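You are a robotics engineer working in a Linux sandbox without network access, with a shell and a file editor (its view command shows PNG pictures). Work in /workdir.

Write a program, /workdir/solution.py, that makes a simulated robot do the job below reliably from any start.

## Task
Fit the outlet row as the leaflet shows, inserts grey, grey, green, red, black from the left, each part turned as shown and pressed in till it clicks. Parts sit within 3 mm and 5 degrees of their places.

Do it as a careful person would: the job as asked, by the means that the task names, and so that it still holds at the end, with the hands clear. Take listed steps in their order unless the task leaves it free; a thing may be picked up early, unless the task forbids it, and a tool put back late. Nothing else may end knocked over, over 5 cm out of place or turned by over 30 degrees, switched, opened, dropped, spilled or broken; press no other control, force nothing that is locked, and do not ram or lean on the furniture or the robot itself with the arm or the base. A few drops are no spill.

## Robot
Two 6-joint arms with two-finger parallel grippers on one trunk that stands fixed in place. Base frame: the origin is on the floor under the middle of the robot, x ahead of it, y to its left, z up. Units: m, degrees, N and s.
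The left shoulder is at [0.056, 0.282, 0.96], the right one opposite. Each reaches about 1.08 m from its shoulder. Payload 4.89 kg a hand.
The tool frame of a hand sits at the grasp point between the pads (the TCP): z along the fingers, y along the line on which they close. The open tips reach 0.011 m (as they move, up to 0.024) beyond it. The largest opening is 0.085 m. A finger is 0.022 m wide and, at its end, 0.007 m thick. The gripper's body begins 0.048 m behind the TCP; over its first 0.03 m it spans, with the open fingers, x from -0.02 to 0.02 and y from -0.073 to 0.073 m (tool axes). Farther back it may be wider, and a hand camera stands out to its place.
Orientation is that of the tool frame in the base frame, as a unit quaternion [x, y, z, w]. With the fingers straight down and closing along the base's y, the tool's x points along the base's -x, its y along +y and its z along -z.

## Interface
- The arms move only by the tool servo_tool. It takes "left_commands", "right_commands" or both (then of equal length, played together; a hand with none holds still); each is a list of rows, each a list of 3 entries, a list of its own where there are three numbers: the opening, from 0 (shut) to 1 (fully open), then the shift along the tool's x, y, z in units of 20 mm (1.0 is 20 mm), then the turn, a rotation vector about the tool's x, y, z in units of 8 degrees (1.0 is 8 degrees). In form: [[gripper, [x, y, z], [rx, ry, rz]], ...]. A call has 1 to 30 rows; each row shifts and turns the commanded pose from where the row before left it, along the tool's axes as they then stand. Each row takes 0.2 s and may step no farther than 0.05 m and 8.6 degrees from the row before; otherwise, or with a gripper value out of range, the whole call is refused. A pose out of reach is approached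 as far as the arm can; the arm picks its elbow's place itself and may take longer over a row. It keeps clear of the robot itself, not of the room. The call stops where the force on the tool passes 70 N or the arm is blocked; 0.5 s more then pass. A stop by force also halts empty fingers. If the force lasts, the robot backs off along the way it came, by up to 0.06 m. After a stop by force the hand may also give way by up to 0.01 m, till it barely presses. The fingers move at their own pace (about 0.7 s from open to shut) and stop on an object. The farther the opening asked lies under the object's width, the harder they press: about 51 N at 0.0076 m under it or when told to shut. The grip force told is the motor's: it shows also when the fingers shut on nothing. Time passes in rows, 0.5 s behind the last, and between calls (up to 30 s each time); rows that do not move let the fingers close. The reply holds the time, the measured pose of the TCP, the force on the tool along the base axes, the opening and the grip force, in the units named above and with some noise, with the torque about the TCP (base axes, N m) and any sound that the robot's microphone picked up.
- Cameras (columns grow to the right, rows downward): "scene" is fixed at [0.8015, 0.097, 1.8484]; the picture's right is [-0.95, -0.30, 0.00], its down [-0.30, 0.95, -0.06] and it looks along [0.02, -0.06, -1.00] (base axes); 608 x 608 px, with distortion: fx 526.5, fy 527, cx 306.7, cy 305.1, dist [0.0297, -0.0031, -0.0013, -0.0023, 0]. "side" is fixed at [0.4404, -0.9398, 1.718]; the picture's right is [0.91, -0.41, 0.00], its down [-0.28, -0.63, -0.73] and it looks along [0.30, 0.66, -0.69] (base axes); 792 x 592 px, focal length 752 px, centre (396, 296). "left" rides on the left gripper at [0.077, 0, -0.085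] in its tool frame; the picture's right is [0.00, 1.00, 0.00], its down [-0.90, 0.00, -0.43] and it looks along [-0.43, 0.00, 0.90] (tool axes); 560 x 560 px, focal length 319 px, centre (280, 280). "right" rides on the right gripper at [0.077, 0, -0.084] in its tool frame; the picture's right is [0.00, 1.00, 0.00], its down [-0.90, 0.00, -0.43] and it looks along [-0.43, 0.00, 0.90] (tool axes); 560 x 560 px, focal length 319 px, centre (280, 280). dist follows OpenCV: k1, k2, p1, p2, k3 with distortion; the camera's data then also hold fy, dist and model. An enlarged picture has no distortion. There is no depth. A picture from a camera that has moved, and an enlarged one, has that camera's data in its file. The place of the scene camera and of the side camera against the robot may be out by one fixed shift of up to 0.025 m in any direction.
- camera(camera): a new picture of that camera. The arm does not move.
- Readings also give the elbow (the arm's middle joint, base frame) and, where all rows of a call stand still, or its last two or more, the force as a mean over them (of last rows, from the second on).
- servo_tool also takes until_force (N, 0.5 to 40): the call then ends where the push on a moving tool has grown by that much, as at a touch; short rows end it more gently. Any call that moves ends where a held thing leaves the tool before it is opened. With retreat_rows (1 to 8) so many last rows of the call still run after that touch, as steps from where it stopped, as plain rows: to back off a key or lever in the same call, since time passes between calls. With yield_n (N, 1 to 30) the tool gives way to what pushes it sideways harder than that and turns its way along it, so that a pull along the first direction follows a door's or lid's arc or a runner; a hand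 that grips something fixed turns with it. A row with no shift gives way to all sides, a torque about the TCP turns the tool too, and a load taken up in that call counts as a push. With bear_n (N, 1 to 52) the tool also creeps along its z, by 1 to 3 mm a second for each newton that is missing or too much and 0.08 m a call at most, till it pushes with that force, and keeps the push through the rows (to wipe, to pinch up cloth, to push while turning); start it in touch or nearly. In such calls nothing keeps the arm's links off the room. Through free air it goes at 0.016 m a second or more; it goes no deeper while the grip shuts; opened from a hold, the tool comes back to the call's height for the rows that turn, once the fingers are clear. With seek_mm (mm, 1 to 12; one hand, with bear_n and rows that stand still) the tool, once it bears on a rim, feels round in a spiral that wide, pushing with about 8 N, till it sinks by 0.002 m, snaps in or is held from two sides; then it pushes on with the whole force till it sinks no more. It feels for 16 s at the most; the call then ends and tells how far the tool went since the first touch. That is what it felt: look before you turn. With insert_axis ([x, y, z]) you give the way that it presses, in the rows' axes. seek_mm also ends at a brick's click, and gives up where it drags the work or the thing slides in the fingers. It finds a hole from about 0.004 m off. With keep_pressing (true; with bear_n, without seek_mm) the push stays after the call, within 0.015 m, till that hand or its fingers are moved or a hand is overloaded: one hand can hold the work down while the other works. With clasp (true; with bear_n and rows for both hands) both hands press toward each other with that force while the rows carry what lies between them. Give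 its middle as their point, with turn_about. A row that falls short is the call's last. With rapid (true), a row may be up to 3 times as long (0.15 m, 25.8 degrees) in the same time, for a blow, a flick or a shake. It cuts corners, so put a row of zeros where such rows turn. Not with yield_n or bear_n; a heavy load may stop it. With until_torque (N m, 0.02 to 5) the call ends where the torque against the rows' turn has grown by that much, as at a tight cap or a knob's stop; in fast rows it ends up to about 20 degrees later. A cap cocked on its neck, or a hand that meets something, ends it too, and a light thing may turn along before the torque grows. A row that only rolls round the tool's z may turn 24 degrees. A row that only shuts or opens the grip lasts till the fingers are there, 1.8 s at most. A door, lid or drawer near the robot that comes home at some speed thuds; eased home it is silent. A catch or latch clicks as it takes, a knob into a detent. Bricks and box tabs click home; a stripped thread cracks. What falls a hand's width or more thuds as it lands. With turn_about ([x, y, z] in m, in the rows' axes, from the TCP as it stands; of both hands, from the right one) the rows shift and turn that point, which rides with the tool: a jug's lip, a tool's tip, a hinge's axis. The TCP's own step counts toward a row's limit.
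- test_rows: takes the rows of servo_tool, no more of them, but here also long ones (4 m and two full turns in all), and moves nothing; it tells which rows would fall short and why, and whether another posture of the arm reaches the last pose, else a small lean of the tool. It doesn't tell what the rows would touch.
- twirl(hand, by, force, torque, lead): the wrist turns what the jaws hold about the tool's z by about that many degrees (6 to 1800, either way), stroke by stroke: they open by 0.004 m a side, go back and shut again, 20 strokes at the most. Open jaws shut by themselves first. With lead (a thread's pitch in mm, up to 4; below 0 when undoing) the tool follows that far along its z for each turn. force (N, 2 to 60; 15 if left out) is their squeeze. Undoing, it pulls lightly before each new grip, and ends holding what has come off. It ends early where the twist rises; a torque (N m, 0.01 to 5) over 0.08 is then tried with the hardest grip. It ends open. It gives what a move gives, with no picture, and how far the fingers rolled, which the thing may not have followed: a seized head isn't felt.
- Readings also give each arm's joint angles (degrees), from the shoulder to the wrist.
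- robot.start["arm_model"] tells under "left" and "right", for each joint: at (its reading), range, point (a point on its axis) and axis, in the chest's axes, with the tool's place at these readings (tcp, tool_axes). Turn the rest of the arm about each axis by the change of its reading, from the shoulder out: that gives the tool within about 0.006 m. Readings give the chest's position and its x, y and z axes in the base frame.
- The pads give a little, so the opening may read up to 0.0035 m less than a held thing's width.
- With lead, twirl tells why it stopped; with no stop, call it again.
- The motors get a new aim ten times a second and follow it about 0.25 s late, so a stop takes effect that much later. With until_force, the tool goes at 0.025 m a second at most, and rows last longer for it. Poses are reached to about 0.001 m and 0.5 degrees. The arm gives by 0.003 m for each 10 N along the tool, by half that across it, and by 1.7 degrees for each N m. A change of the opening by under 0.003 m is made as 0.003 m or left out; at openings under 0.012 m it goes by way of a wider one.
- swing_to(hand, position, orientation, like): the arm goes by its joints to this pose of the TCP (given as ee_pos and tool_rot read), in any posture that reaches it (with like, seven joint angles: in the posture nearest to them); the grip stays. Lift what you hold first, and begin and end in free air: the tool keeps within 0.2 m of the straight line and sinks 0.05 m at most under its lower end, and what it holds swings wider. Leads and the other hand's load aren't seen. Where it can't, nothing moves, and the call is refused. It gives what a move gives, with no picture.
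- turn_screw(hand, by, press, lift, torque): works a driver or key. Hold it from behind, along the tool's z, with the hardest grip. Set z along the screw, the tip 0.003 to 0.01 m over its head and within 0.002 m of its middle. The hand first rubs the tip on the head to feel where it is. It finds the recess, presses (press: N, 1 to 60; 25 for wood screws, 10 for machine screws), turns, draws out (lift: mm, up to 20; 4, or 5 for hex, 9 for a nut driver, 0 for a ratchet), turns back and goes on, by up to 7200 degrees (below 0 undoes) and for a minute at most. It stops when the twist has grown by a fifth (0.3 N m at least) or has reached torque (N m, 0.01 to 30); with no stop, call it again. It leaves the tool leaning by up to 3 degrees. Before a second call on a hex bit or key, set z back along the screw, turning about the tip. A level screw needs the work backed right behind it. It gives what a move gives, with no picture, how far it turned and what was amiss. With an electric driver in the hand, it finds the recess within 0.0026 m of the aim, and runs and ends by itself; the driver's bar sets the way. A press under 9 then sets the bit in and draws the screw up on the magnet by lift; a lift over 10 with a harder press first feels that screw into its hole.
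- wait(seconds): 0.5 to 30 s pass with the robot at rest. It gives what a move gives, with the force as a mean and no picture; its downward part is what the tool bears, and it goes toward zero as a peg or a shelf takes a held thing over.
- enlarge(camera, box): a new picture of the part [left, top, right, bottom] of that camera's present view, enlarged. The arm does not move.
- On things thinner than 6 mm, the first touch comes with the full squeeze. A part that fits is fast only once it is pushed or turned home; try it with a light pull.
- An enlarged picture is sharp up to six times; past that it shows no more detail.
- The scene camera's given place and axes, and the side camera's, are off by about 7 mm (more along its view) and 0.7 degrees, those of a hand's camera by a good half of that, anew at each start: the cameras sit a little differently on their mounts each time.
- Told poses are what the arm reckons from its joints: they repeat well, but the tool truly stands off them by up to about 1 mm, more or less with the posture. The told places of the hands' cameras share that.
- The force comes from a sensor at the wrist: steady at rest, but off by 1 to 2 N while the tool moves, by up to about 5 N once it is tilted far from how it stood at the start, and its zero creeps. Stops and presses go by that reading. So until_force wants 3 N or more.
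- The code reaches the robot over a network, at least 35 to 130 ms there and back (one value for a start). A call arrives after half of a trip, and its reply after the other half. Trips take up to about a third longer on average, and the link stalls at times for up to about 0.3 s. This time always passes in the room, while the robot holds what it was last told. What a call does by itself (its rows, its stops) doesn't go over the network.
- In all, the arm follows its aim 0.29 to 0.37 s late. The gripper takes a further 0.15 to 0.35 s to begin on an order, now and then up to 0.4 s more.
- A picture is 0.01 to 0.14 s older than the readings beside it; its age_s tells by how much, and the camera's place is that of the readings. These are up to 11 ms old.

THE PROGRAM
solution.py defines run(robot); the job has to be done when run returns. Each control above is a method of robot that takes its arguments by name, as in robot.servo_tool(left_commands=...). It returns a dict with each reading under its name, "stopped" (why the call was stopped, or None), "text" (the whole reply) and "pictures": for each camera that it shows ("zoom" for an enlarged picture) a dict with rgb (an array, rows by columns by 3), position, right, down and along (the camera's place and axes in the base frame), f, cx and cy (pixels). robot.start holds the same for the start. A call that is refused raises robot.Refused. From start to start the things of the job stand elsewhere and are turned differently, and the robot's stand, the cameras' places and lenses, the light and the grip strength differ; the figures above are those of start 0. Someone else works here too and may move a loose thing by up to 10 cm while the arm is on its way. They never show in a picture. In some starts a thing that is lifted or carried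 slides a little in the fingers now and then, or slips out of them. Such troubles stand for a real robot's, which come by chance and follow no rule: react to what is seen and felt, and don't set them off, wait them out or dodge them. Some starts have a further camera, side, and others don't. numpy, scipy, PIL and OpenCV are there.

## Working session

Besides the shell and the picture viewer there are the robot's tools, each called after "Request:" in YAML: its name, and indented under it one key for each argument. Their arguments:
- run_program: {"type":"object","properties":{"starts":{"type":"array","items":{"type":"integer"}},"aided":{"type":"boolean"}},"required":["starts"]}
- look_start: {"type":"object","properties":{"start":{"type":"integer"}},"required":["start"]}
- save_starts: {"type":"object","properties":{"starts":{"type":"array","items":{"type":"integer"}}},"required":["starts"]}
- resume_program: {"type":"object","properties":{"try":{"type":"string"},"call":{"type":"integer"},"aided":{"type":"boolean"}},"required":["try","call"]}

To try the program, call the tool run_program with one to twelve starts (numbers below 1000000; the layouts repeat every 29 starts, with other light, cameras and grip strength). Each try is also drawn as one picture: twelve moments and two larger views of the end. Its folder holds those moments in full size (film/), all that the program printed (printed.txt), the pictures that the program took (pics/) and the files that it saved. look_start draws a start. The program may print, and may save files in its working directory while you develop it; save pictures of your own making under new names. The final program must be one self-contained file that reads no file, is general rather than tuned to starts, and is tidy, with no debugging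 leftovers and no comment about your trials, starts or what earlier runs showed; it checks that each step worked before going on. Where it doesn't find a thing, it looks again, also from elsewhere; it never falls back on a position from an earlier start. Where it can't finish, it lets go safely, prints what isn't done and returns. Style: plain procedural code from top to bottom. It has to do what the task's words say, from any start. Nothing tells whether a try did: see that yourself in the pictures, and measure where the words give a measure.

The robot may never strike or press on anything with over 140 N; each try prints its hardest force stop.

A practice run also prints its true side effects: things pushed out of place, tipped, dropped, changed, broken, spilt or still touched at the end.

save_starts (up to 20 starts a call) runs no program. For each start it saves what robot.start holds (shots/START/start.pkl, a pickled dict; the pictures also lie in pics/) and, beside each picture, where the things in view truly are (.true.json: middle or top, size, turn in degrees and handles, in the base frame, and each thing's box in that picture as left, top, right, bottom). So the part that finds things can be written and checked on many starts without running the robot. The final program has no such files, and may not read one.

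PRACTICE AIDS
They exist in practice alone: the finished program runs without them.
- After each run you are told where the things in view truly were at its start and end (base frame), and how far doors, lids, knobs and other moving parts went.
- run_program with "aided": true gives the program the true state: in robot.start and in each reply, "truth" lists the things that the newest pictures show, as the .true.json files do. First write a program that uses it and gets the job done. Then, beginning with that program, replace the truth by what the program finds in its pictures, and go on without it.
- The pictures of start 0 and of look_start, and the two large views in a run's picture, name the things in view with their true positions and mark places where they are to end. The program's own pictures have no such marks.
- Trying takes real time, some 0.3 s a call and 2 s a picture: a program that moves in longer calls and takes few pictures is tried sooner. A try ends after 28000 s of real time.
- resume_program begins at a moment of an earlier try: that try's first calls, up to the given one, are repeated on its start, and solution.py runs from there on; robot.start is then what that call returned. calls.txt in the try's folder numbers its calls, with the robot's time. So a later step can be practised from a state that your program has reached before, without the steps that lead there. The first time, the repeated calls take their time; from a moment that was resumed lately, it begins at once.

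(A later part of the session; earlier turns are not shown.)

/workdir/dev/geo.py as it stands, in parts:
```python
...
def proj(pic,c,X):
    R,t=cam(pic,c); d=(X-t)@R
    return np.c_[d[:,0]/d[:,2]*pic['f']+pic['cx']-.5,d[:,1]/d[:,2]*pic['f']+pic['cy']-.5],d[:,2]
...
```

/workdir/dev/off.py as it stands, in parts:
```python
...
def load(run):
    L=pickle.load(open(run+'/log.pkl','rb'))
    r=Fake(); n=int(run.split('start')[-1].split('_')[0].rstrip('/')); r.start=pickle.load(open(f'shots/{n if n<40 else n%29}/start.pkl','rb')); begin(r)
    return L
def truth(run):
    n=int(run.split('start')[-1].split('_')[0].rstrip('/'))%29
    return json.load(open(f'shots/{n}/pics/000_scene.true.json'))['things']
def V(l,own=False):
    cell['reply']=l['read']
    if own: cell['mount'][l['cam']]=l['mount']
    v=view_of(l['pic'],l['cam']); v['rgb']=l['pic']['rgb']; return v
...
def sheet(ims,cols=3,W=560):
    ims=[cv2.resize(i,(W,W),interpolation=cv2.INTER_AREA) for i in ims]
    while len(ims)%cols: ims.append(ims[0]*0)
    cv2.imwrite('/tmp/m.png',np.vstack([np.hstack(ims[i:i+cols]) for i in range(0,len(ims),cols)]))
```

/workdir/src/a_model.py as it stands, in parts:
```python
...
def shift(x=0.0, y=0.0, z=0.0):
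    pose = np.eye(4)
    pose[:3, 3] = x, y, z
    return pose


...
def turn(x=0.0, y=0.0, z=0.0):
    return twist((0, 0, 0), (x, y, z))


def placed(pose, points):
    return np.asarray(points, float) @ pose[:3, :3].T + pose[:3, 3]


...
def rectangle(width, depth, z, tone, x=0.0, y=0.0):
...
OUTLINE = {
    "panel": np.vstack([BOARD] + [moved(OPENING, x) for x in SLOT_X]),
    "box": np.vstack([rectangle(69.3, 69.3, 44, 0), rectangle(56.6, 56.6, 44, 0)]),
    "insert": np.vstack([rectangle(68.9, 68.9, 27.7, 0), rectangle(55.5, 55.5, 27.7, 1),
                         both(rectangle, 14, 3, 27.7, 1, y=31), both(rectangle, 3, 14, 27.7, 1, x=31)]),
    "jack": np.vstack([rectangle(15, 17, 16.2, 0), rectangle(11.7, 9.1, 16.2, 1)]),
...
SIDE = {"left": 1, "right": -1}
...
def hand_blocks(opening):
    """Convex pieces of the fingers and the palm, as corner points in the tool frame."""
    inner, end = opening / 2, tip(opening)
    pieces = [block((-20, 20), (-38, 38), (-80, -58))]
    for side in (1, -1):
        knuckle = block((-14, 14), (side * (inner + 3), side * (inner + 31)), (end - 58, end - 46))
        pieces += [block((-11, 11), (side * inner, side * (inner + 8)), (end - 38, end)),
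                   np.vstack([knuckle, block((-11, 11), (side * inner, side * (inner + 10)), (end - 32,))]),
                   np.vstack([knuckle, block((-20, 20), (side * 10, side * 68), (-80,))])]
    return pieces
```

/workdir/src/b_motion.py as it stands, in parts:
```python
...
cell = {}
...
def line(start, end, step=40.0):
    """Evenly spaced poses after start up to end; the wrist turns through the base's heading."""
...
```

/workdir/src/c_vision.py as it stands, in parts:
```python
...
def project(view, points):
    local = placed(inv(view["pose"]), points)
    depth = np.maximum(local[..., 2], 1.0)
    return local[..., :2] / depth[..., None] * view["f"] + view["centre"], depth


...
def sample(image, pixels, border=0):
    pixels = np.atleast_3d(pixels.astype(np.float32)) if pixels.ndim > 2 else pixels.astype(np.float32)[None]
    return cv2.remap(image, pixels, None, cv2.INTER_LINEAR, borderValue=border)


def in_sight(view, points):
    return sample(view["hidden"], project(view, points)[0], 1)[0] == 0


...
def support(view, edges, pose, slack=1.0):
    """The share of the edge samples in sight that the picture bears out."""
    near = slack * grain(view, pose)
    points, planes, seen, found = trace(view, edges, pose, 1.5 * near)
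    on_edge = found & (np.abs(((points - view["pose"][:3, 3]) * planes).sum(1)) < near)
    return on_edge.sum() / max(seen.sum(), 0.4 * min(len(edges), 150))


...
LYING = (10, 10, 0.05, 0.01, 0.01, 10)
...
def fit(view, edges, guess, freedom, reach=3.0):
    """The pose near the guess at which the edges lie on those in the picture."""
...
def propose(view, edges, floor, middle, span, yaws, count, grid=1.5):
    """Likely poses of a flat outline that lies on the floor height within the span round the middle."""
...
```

View /tmp/m.png

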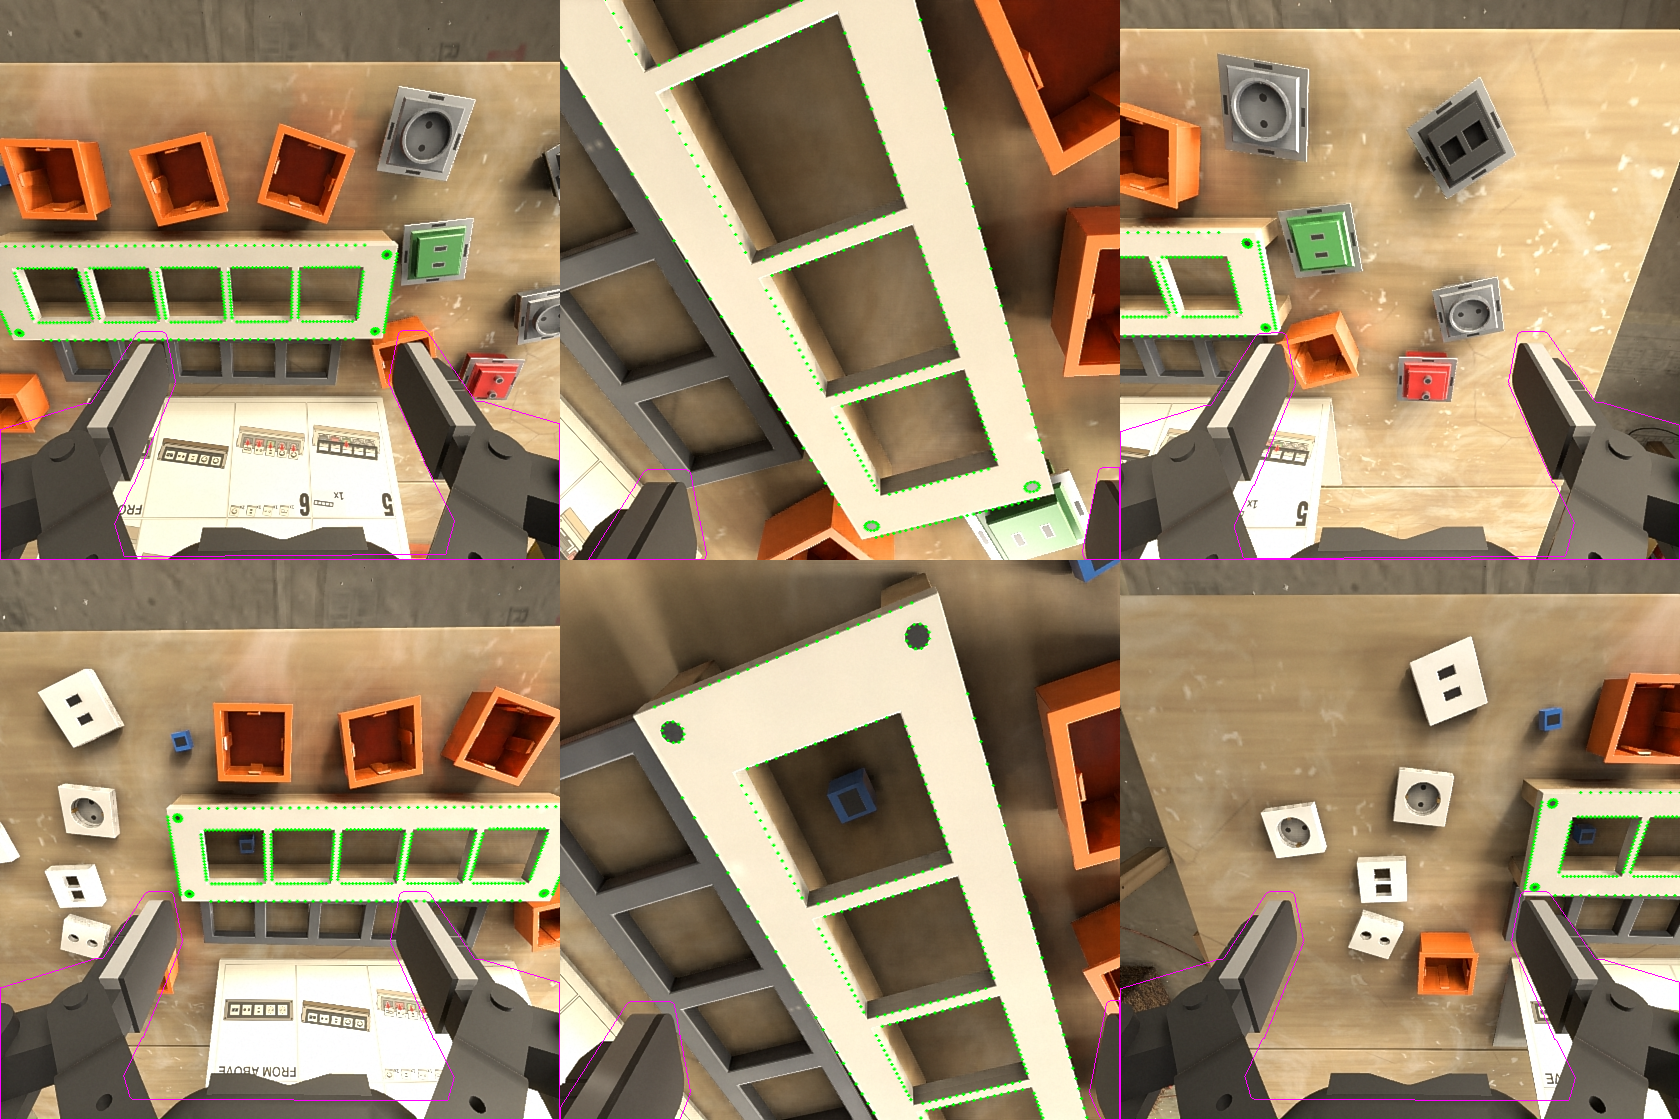

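```bash
cd /workdir; sed -i 's/(-38, 38), (-80, -58))\]/(-38, 38), (-80, -53))]/' src/a_model.py
cat > /tmp/t2.py <<'E'
exec(open('/workdir/dev/off.py').read())
cal=pickle.load(open('/tmp/cal.pkl','rb'))
SP={'box':rectangle(63,63,44,0)[:,:3],'insert':rectangle(24,36,36.6,0)[:,:3],'cover':rectangle(47,47,13.3,0)[:,:3],'jack':np.array([[x,y,16.2] for x in(-4,0,4) for y in(-6.5,6.5)])}
rows=[]
for run in sorted(glob.glob('runs/007*')):
    L=load(run);T=truth(run)
    for h in SIDE:
        m,pan=cal[run,h];cell['mount'][h]=m
        for l in L:
            if l['cam']!=h or 'survey' not in l['tag']:continue
            v=V(l);t=time.time()
            ref=np.median(v['image'][v['hidden']==0],axis=0)
            g=np.array([[x,y,pan[2,3]] for x in range(660,1000,10) for y in range(-450,450,10)]);g=g[in_sight(v,g)]
            ref=np.median(sample(v['image'],project(v,g)[0])[0],axis=0)
            for kind in('box','insert','cover','jack'):
                mid=v['pose'][:3,3]+[100,0,0]
                for sc,p in propose(v,OUTLINE[kind],pan[2,3],mid,280,np.arange(0,180,10) if kind=='jack' else np.arange(0,90,5),12):
                    p=fit(v,OUTLINE[kind],p,LYING,3);su=support(v,OUTLINE[kind],p,1.3)
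                    d,tt=min(((np.hypot(t['centre'][0]*1000-p[0,3],t['centre'][1]*1000-p[1,3]),t['name']) for t in T if kind in t['name']))
                    pts=placed(p,SP[kind]);c=np.median(sample(v['image'],project(v,pts)[0])[0],axis=0)
                    lc=np.log((c+8)/(ref+8))
                    rows.append((run[-7:],h,l['tag'],kind,tt if d<4 else None,d,sc,su,in_sight(v,placed(p,OUTLINE[kind][:,:3])).mean(),lc[0]-lc[1],lc[2]-lc[1],lc[1],np.round(p[:2,3])))
pickle.dump(rows,open('/tmp/rows.pkl','wb'))
for kind in('box','insert','cover','jack'):
    for name in sorted(set(r[4] for r in rows if r[3]==kind and r[4])):
        a=np.array([r[5:12] for r in rows if r[4]==name and r[8]>.9]);print(name,len(a),'d sc su vis r-g b-g g');print('   min',np.round(a.min(0),2),'\n   max',np.round(a.max(0),2))
    b=sorted([r for r in rows if r[3]==kind and not r[4] and not(kind=='cover' and r[12][1]<-250 and r[11]>0)],key=lambda r:-r[7])
    for r in b[:7]:print('   false',r[0],r[1][0],r[2][-1],np.round(r[5:12],2),r[12])
E
time python3 /tmp/t2.py
```

```text
flush box 57 d sc su vis r-g b-g g
   min [ 0.16  0.67  0.63  0.97 -0.15 -0.72 -0.07] 
   max [ 1.97  0.91  1.    1.    0.52 -0.21  0.27]
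   false _start3 l 2 [ 1.9341e+02  4.0000e-01  9.3000e-01  5.8000e-01 -1.4000e-01  1.9000e-01
 -3.5000e-01] [730. 281.]
   false _start1 l 2 [ 1.6628e+02  3.1000e-01  9.0000e-01  5.2000e-01 -1.3000e-01  2.1000e-01
 -9.3000e-01] [725. 260.]
   false _start5 l 1 [176.29   0.36   0.86   0.73  -0.18   0.26  -0.57] [915. 117.]
   false _start3 r 1 [25.23  0.45  0.86  0.72  0.06 -0.16 -0.71] [ 683. -128.]
   false _start3 l 2 [ 2.2652e+02  5.8000e-01  8.5000e-01  1.0000e+00 -1.0000e-01  1.7000e-01
 -2.0000e-02] [813. 418.]
   false _start3 l 1 [ 3.0755e+02  6.5000e-01  8.4000e-01  1.0000e+00 -6.0000e-02  8.0000e-02
  8.0000e-02] [676. 398.]
   false _start1 r 2 [ 8.396e+01  7.000e-01  8.300e-01  1.000e+00  7.000e-02  1.000e-02
 -1.160e+00] [ 921. -179.]
aerial insert 12 d sc su vis r-g b-g g
   min [ 0.26  0.49  0.68  1.    0.63  0.15 -0.66] 
   max [ 2.    0.66  0.93  1.    0.95  0.21 -0.2 ]
charger insert 18 d sc su vis r-g b-g g
   min [ 0.16  0.41  0.62  1.   -0.75 -0.33  0.17] 
   max [ 1.54  0.68  0.96  1.   -0.58 -0.15  0.34]
data insert 6 d sc su vis r-g b-g g
   min [ 0.37  0.57  0.92  1.   -0.2   0.2  -0.56] 
   max [ 1.37  0.68  1.    1.   -0.14  0.24 -0.48]
power insert 24 d sc su vis r-g b-g g
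   min [ 0.24  0.48  0.67  1.   -0.25  0.23 -0.36] 
   max [ 2.08  0.71  0.99  1.   -0.16  0.28 -0.07]
   false start10 r 1 [ 3.5634e+02  3.3000e-01  7.4000e-01  5.4000e-01 -1.5000e-01  2.6000e-01
 -2.7000e+00] [675. -96.]
   false _start6 r 1 [ 3.1519e+02  3.4000e-01  7.2000e-01  5.5000e-01  6.2000e-01 -8.0000e-02
 -2.2300e+00] [677. -99.]
   false _start5 l 1 [157.18   0.26   0.71   0.49  -0.16   0.3   -2.85] [695.  88.]
   false _start6 l 1 [ 2.1111e+02  2.7000e-01  6.8000e-01  6.5000e-01 -1.0000e-02 -6.0000e-02
 -5.3000e-01] [832.  56.]
   false _start5 r 1 [ 3.5001e+02  3.2000e-01  6.8000e-01  5.7000e-01  5.2000e-01  1.2000e-01
 -2.4700e+00] [ 669. -105.]
   false start23 r 1 [331.36   0.39   0.67   0.71   1.03  -0.63  -1.92] [ 709. -108.]
   false _start1 r 1 [ 3.6024e+02  3.4000e-01  6.7000e-01  6.3000e-01  8.0000e-01 -1.1700e+00
 -1.7200e+00] [ 691. -104.]
charger cover 13 d sc su vis r-g b-g g
   min [ 0.1   0.63  0.5   1.   -0.2   0.16  0.22] 
   max [ 1.93  0.94  1.    1.   -0.11  0.31  0.71]
power cover 27 d sc su vis r-g b-g g
   min [ 0.1   0.58  0.6   0.98 -0.17  0.14  0.22] 
   max [ 3.83  0.94  1.    1.   -0.11  0.3   0.66]
   false start10 l 2 [ 5.2305e+02  8.3000e-01  9.2000e-01  1.0000e+00 -7.0000e-01 -2.7000e-01
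  8.0000e-02] [809. 233.]
   false start23 l 1 [ 5.5221e+02  8.6000e-01  8.8000e-01  1.0000e+00 -6.9000e-01 -2.8000e-01
  1.7000e-01] [787. 252.]
   false start23 r 2 [ 2.4833e+02  5.1000e-01  8.7000e-01  1.0000e+00 -1.2000e-01  2.4000e-01
 -2.2000e-01] [ 920. -101.]
   false _start5 l 1 [ 5.7462e+02  8.2000e-01  8.5000e-01  1.0000e+00 -6.8000e-01 -2.4000e-01
  1.1000e-01] [816. 273.]
   false start10 r 1 [208.34   0.49   0.82   0.65   0.69  -0.48  -1.12] [682. -90.]
   false start10 r 2 [ 2.0761e+02  5.5000e-01  8.1000e-01  1.0000e+00 -1.3000e-01  1.9000e-01
 -1.1000e-01] [934. -97.]
   false _start3 r 2 [ 2.1802e+02  6.0000e-01  8.1000e-01  1.0000e+00 -1.5000e-01  2.2000e-01
 -1.1000e-01] [939. -94.]
network jack 33 d sc su vis r-g b-g g
   min [ 0.01  0.33  0.5   1.   -0.76  0.44 -0.78] 
   max [ 3.71  0.57  1.    1.   -0.34  0.72  0.11]
   false _start3 r 0 [102.86   0.54   0.88   1.    -0.12   0.15  -0.19] [ 849. -352.]
   false start23 r 0 [ 2.2052e+02  5.2000e-01  8.5000e-01  1.0000e+00 -1.5000e-01  2.1000e-01
  0.0000e+00] [ 871. -348.]
   false start23 r 0 [ 2.2484e+02  5.1000e-01  8.5000e-01  1.0000e+00 -1.4000e-01  1.9000e-01
  6.0000e-02] [ 892. -347.]
   false start23 r 2 [ 2.6193e+02  3.3000e-01  8.2000e-01  9.6000e-01 -1.7000e-01  2.1000e-01
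  4.6000e-01] [1083.  -94.]
   false _start5 r 0 [ 1.472e+02  5.300e-01  8.100e-01  1.000e+00 -1.300e-01  1.800e-01
 -7.000e-02] [ 869. -353.]
   false _start5 r 0 [ 1.5979e+02  5.1000e-01  8.1000e-01  1.0000e+00 -1.4000e-01  1.7000e-01
 -3.0000e-02] [ 891. -354.]
   false _start3 r 0 [ 1.2297e+02  5.2000e-01  7.7000e-01  1.0000e+00 -1.2000e-01  1.5000e-01
 -2.4000e-01] [ 870. -358.]
real	0m43.689s
user	0m42.929s
sys	0m0.794s
```

```bash
cd /workdir; cat > /tmp/t3.py <<'E'
exec(open('/workdir/dev/off.py').read())
def poly(c,s,yaw):
    return placed(shift(c[0]*1000,c[1]*1000)@turn(z=yaw),[[a*s[0]*500,b*s[1]*500,0] for a,b in((1,1),(-1,1),(-1,-1),(1,-1))])[:,:2].astype('f4')
def gap(A,B):
    d=lambda P,Q:min(-cv2.pointPolygonTest(Q,tuple(map(float,P[i]+(P[(i+1)%4]-P[i])*t)),True) for i in range(4) for t in np.linspace(0,1,20))
    return min(d(A,B),d(B,A))
pan=poly((.82,0),(.41,.11),-90)
for s in range(29):
    T=json.load(open(f'shots/{s}/pics/000_scene.true.json'))['things']
    P=[poly(t['centre'],t['size'],t['yaw']) for t in T]
    a=[f"{t['name']}{t['centre'][:2]}y{t['yaw']:.0f}:{gap(p,pan):.0f}" for t,p in zip(T,P) if gap(p,pan)<9]
    b=[f"{T[i]['name'][:9]}/{T[j]['name'][:9]}:{gap(P[i],P[j]):.0f}" for i in range(16) for j in range(i) if gap(P[i],P[j])<12]
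    print(s,a,b)
L=pickle.load(open('runs/007_start10/log.pkl','rb'));L2=pickle.load(open('runs/005_start3/log.pkl','rb'))
cal,ps,d,off=pickle.load(open('dev/ba3.pkl','rb'))
ims=[L[5]['pic']['rgb'][...,::-1],L[6]['pic']['rgb'][...,::-1]]
# end face of the panel, rectified
import sys;sys.path.insert(0,'dev');import geo
pic=L2[22]['pic'];xs,zs=np.meshgrid(np.linspace(.76,.88,560),np.linspace(.83,.71,560))
uv=geo.proj(pic,cal['left'],np.c_[xs.ravel(),np.full(xs.size,.2053),zs.ravel()])[0].reshape(560,560,2).astype('f4')
im=cv2.remap(pic['rgb'][...,::-1].copy(),uv,None,cv2.INTER_LINEAR)
for k in range(13): cv2.line(im,(int(k*560/12),0),(int(k*560/12),560),(0,255,0),1);cv2.line(im,(0,int(k*560/12)),(560,int(k*560/12)),(0,255,0),1)
sheet(ims+[im])
E
python3 /tmp/t3.py
```

```text
0 ['power cover[0.803, -0.245]y18:5'] []
1 [] []
2 [] []
3 ['network jack[0.826, -0.095]y-99:-55'] []
4 [] []
5 ['network jack[0.816, -0.15]y-85:-55'] []
6 ['network jack[0.821, -0.082]y-95:-55'] []
7 [] []
8 [] []
9 [] []
10 ['charger insert[0.809, 0.234]y-118:-18'] []
11 [] []
12 [] []
13 [] []
14 [] []
15 [] []
16 [] []
17 ['power cover[0.833, -0.243]y-18:3'] []
18 [] []
19 [] []
20 ['network jack[0.833, -0.221]y-82:7'] []
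21 [] []
22 [] []
23 ['network jack[0.824, -0.133]y-87:-55'] []
24 ['flush box[0.864, 0.247]y-110:1', 'network jack[0.813, -0.132]y-94:-55'] []
25 ['charger insert[0.797, 0.246]y-99:2'] []
26 [] []
27 [] []
28 [] []
```

View /tmp/m.png

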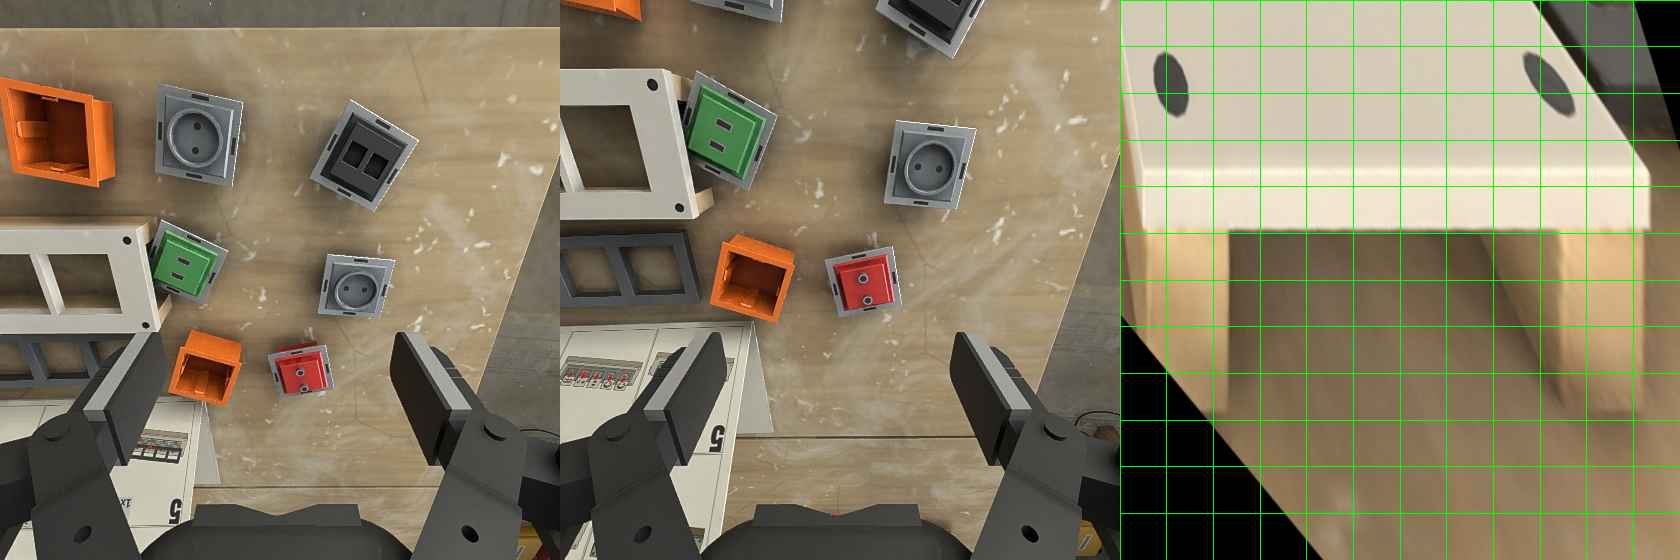

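```bash
cd /workdir && ls && ls src dev runs && wc -l src/* dev/* && cat src/a_model.py
```

```text
dev
mont.py
pics
runs
shots
solution.py
src
start0
dev:
ba.py
ba2.py
ba3.pkl
e1.py
e2.py
e3.py
e4.py
geo.py
hooks.py
kin.py
lib0.py
off.py
showlog.py

runs:
003_start2
004_start2
005_start3
006_start3
007_start1
007_start10
007_start23
007_start3
007_start5
007_start6

src:
a_model.py
b_motion.py
c_vision.py
d_find.py
  149 src/a_model.py
  140 src/b_motion.py
  157 src/c_vision.py
   20 src/d_find.py
   52 dev/ba.py
   41 dev/ba2.py
    7 dev/ba3.pkl
   28 dev/e1.py
   43 dev/e2.py
   21 dev/e3.py
   16 dev/e4.py
   36 dev/geo.py
   25 dev/hooks.py
   20 dev/kin.py
   47 dev/lib0.py
   27 dev/off.py
   11 dev/showlog.py
  840 total
"""Fit the outlet row as the leaflet shows: boxes, inserts, jacks, frame, covers.

Lengths are in mm and angles in degrees; poses are 4 x 4 matrices in the base frame.
A part's origin is the middle of its underside and its x runs along the finished row.
"""
import itertools

import cv2
import numpy as np
from numpy.linalg import inv, norm
from scipy.optimize import least_squares
from scipy.spatial.transform import Rotation


# ---------------------------------------------------------------- poses

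def shift(x=0.0, y=0.0, z=0.0):
    pose = np.eye(4)
    pose[:3, 3] = x, y, z
    return pose


def twist(move, rotation):
    pose = shift(*move)
    pose[:3, :3] = Rotation.from_rotvec(rotation, degrees=True).as_matrix()
    return pose


def turn(x=0.0, y=0.0, z=0.0):
    return twist((0, 0, 0), (x, y, z))


def placed(pose, points):
    return np.asarray(points, float) @ pose[:3, :3].T + pose[:3, 3]


def offset(start, end):
    """Shift and rotation vector from one pose to another, in the first one's axes."""
    step = inv(start) @ end
    return step[:3, 3], Rotation.from_matrix(step[:3, :3]).as_rotvec(degrees=True)


def heading(pose):
    return np.degrees(np.arctan2(pose[1, 0], pose[0, 0]))


def apart(a, b):
    return norm(a[:2, 3] - b[:2, 3])


def block(xs, ys, zs):
    return np.array(list(itertools.product(xs, ys, zs)), float)


# ---------------------------------------------------------------- the parts
# An edge sample is x, y, z, the outward normal's x and y, and a tone: 1 where the
# outside is the brighter, -1 where it is the darker, 0 where it may be either.

def rectangle(width, depth, z, tone, x=0.0, y=0.0):
    samples = []
    for nx, ny in ((1, 0), (0, 1), (-1, 0), (0, -1)):
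        side = depth if nx else width
        for s in np.linspace(-0.42, 0.42, int(np.clip(side / 4, 3, 40))) * side:
            samples.append([x + nx * width / 2 - ny * s, y + ny * depth / 2 + nx * s, z, nx, ny, tone])
    return np.array(samples)


def circle(diameter, z, tone, x=0.0, y=0.0):
    angles = np.linspace(0, 2 * np.pi, 12 if diameter < 20 else 24, endpoint=False)
    return np.array([[x + np.cos(a) * diameter / 2, y + np.sin(a) * diameter / 2, z,
                      np.cos(a), np.sin(a), tone] for a in angles])


def both(shape, *size, x=0.0, y=0.0):
    return np.vstack([shape(*size, x, y), shape(*size, -x, -y)])


def moved(edges, x=0.0, z=0.0):
    return edges + [x, 0, z, 0, 0, 0]


SLOT_X = [-142.0, -71.0, 0.0, 71.0, 142.0]
POCKET_X = [-10.5, 10.5]
ROW = ["grey", "grey", "green", "red", "black"]
PANEL_TOP = 51.7

BOARD = np.vstack([rectangle(409.8, 110.1, PANEL_TOP, -1),
                   both(circle, 7.5, PANEL_TOP, 1, x=195, y=45),
                   both(circle, 7.5, PANEL_TOP, 1, x=195, y=-45)])
OPENING = rectangle(63.9, 63.9, PANEL_TOP, 1)

SIZE = {"panel": (410, 110, PANEL_TOP), "box": (69.3, 69.3, 44), "insert": (69, 69, 36.6),
        "jack": (15, 17, 16.2), "frame": (367, 83, 12.4), "cover": (55, 55, 13.3)}
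OUTLINE = {
    "panel": np.vstack([BOARD] + [moved(OPENING, x) for x in SLOT_X]),
    "box": np.vstack([rectangle(69.3, 69.3, 44, 0), rectangle(56.6, 56.6, 44, 0)]),
    "insert": np.vstack([rectangle(68.9, 68.9, 27.7, 0), rectangle(55.5, 55.5, 27.7, 1),
                         both(rectangle, 14, 3, 27.7, 1, y=31), both(rectangle, 3, 14, 27.7, 1, x=31)]),
    "jack": np.vstack([rectangle(15, 17, 16.2, 0), rectangle(11.7, 9.1, 16.2, 1)]),
    "frame": np.vstack([rectangle(366.6, 82.3, 12.4, 0)] + [rectangle(56.2, 56.2, 12.4, 0, x) for x in SLOT_X]),
    "cover": rectangle(54.8, 54.8, 13.3, -1)}
# What tells the inserts, and the covers that go on them, apart and shows how they are turned.
MARKS = {
    "insert": {"grey": both(circle, 6, 30.3, 1, x=9.5),
               "green": both(rectangle, 11.6, 4.4, 37, 1, y=9),
               "red": both(circle, 6.7, 41.8, 1, x=12.5),
               "black": both(rectangle, 15.4, 17.4, 36.4, 0, x=10.5)},
    "cover": {"grey": np.vstack([both(circle, 5.9, 2.2, 1, x=9.5), circle(36, 13.3, 1)]),
              "green": both(rectangle, 14.8, 7.9, 13.3, 1, y=9),
              "red": both(circle, 14, 13.3, 1, x=12.5),
              "black": both(rectangle, 17, 19, 13.3, 1, x=10.5)}}


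def edges_of(part):
    kind = part["kind"]
    return np.vstack([OUTLINE[kind], MARKS[kind][part["colour"]]]) if kind in MARKS else OUTLINE[kind]


def corners_of(part):
    width, depth, height = SIZE[part["kind"]]
    return placed(part["pose"], block((-width / 2, width / 2), (-depth / 2, depth / 2), (0, height)))


# ---------------------------------------------------------------- the hands

SIDE = {"left": 1, "right": -1}
OTHER = {"left": "right", "right": "left"}
DOWN = turn(y=180)
FULL_OPENING = 85.0
LENS = np.array([77.0, 0.0, -85.0])
LENS_AXIS = np.array([-0.43, 0.0, 0.903])


def tip(opening):
    """How far the fingertips reach beyond the TCP."""
    return np.interp(opening, (0, 22, 45, 55, 69, 80, 85), (24.3, 24.4, 22.3, 20.5, 17.2, 13.3, 11.0))


def hand_blocks(opening):
    """Convex pieces of the fingers and the palm, as corner points in the tool frame."""
    inner, end = opening / 2, tip(opening)
    pieces = [block((-20, 20), (-38, 38), (-80, -53))]
    for side in (1, -1):
        knuckle = block((-14, 14), (side * (inner + 3), side * (inner + 31)), (end - 58, end - 46))
        pieces += [block((-11, 11), (side * inner, side * (inner + 8)), (end - 38, end)),
                   np.vstack([knuckle, block((-11, 11), (side * inner, side * (inner + 10)), (end - 32,))]),
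                   np.vstack([knuckle, block((-20, 20), (side * 10, side * 68), (-80,))])]
    return pieces
```

```bash
cd /workdir && cat src/b_motion.py
```

```text
# ---------------------------------------------------------------- moving

class Trouble(Exception):
    """A step did not go as it should."""


cell = {}


def begin(robot):
    cell.clear()
    cell.update(robot=robot, reply=robot.start, aim={}, jaws={}, mount={}, lens={}, held={},
                loose=[], fitted=[], clicks=0)
    for hand in SIDE:
        cell["aim"][hand] = tool(hand)
        cell["jaws"][hand] = FULL_OPENING
        cell["mount"][hand] = np.eye(4)
        cell["lens"][hand] = inv(tool(hand)) @ told_lens(robot.start["pictures"][hand])


def tool(hand):
    pose = shift(*np.multiply(cell["reply"][hand + "_ee_pos"], 1000))
    pose[:3, :3] = Rotation.from_quat(cell["reply"][hand + "_tool_rot"]).as_matrix()
    return pose


def opening(hand):
    return cell["reply"][hand + "_grip_width"] * 1000


def joints_for(hand, pose, angles=None):
    """Joint angles that reach the pose with the elbow still bent, or None."""
    model = cell["robot"].start["arm_model"][hand]
    chest = shift(*np.multiply(cell["robot"].start["chest position"], 1000))
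    axes, points = np.array(model["axis"]), np.array(model["point"]) * 1000
    home = shift(*np.multiply(model["tcp"], 1000))
    home[:3, :3] = np.transpose(model["tool_axes"])
    low, high = np.transpose(model["range"])
    angles = np.array(model["at"] if angles is None else angles, float)
    for _ in range(25):
        link, lines, pivots = chest, [], []
        turns = Rotation.from_rotvec(axes * (angles - model["at"])[:, None], degrees=True).as_matrix()
        for axis, point, rotation in zip(axes, points, turns):
            lines.append(link[:3, :3] @ axis)
            pivots.append(placed(link, point))
            joint = shift(*(point - rotation @ point))
            joint[:3, :3] = rotation
            link = link @ joint
        now = link @ home
        spin = Rotation.from_matrix(pose[:3, :3] @ now[:3, :3].T).as_rotvec()
        error = np.r_[pose[:3, 3] - now[:3, 3], 300 * spin]
        if norm(error) < 0.5:
            return angles if angles[3] > 14 and abs(angles[6]) < high[6] - 5 else None
        slope = np.hstack([np.cross(lines, now[:3, 3] - np.array(pivots)), 300 * np.array(lines)]).T
        step = np.degrees(slope.T @ np.linalg.solve(slope @ slope.T + 10 * np.eye(6), error))
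        angles = np.clip(angles + step * min(1, 25 / np.abs(step).max()), low, high)
    return None


def reachable(hand, *poses):
    return all(joints_for(hand, pose) is not None for pose in poses)


def servo(hand, poses, **options):
    """Play one row for each pose. Tells whether a force that was asked for ended the call."""
    start = last = cell["aim"][hand]
    rows = []
    for pose in poses:
        move, rotation = offset(last, pose)
        rows.append([cell["jaws"][hand] / FULL_OPENING, (move / 20).tolist(), (rotation / 8).tolist()])
        last = pose
    reply = cell["reply"] = cell["robot"].servo_tool(**{hand + "_commands": rows}, **options)
    cell["clicks"] += "click" in reply["text"]
    now = tool(hand)
    touched = "as was asked" in (reply["stopped"] or "")
    if touched:
        way = last[:3, 3] - start[:3, 3]
        last = shift(*(way * (way @ (now[:3, 3] - last[:3, 3])) / max(way @ way, 1e-9))) @ last
    move, rotation = offset(last, now)
    cell["aim"][hand] = now if norm(move) > 4 or norm(rotation) > 1.5 else last
    if reply["stopped"] and not touched and "bear_n" not in options:
        raise Trouble(reply["stopped"])
    return touched


def line(start, end, step=40.0):
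    """Evenly spaced poses after start up to end; the wrist turns through the base's heading."""
    swing = heading(end @ DOWN) - heading(start @ DOWN)
    lean = Rotation.from_matrix((turn(z=swing) @ start)[:3, :3].T @ end[:3, :3]).as_rotvec(degrees=True)
    way = end[:3, 3] - start[:3, 3]
    count = max(1, int(np.ceil(max(norm(way) / step, (abs(swing) + norm(lean)) / 8))))
    poses = []
    for share in np.arange(1, count + 1) / count:
        pose = turn(z=swing * share) @ start @ turn(*lean * share)
        pose[:3, 3] = start[:3, 3] + way * share
        poses.append(pose)
    return poses


def go(hand, *stations, jaws=None, step=40.0):
    """Move through free air by way of the stations and come to rest at the last."""
    if jaws is not None:
        cell["jaws"][hand] = float(np.clip(jaws, 0, FULL_OPENING))
    poses = [cell["aim"][hand]]
    for station in stations:
        poses += line(poses[-1], station, step)
    poses = poses[1:] + [poses[-1]]
    for first in range(0, len(poses), 30):
        servo(hand, poses[first:first + 30])


def set_jaws(hand, jaws):
    cell["jaws"][hand] = float(np.clip(jaws, 0, FULL_OPENING))
    servo(hand, [cell["aim"][hand]] * 3)


def settle(hand, goal, within=0.3):
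    """Go to a pose nearby and take out what the joints' friction leaves over."""
    go(hand, goal, step=20)
    for _ in range(4):
        move, rotation = offset(tool(hand), goal)
        if norm((goal[:3, :3] @ move)[:2]) < within and norm(rotation) < within:
            break
        go(hand, cell["aim"][hand] @ twist(0.8 * move, 0.8 * rotation))


def sink(hand, depth, force=4.0, step=2.0):
    """Move straight down by the depth, or till the force is met; tells whether it was."""
    start = cell["aim"][hand]
    return servo(hand, line(start, shift(z=-depth) @ start, max(step, depth / 29)), until_force=force)


def rise(hand, height, jaws=None):
    go(hand, shift(z=height) @ cell["aim"][hand], jaws=jaws, step=25)


def park_pose(hand):
    return shift(520, SIDE[hand] * 430, 1000) @ DOWN
```

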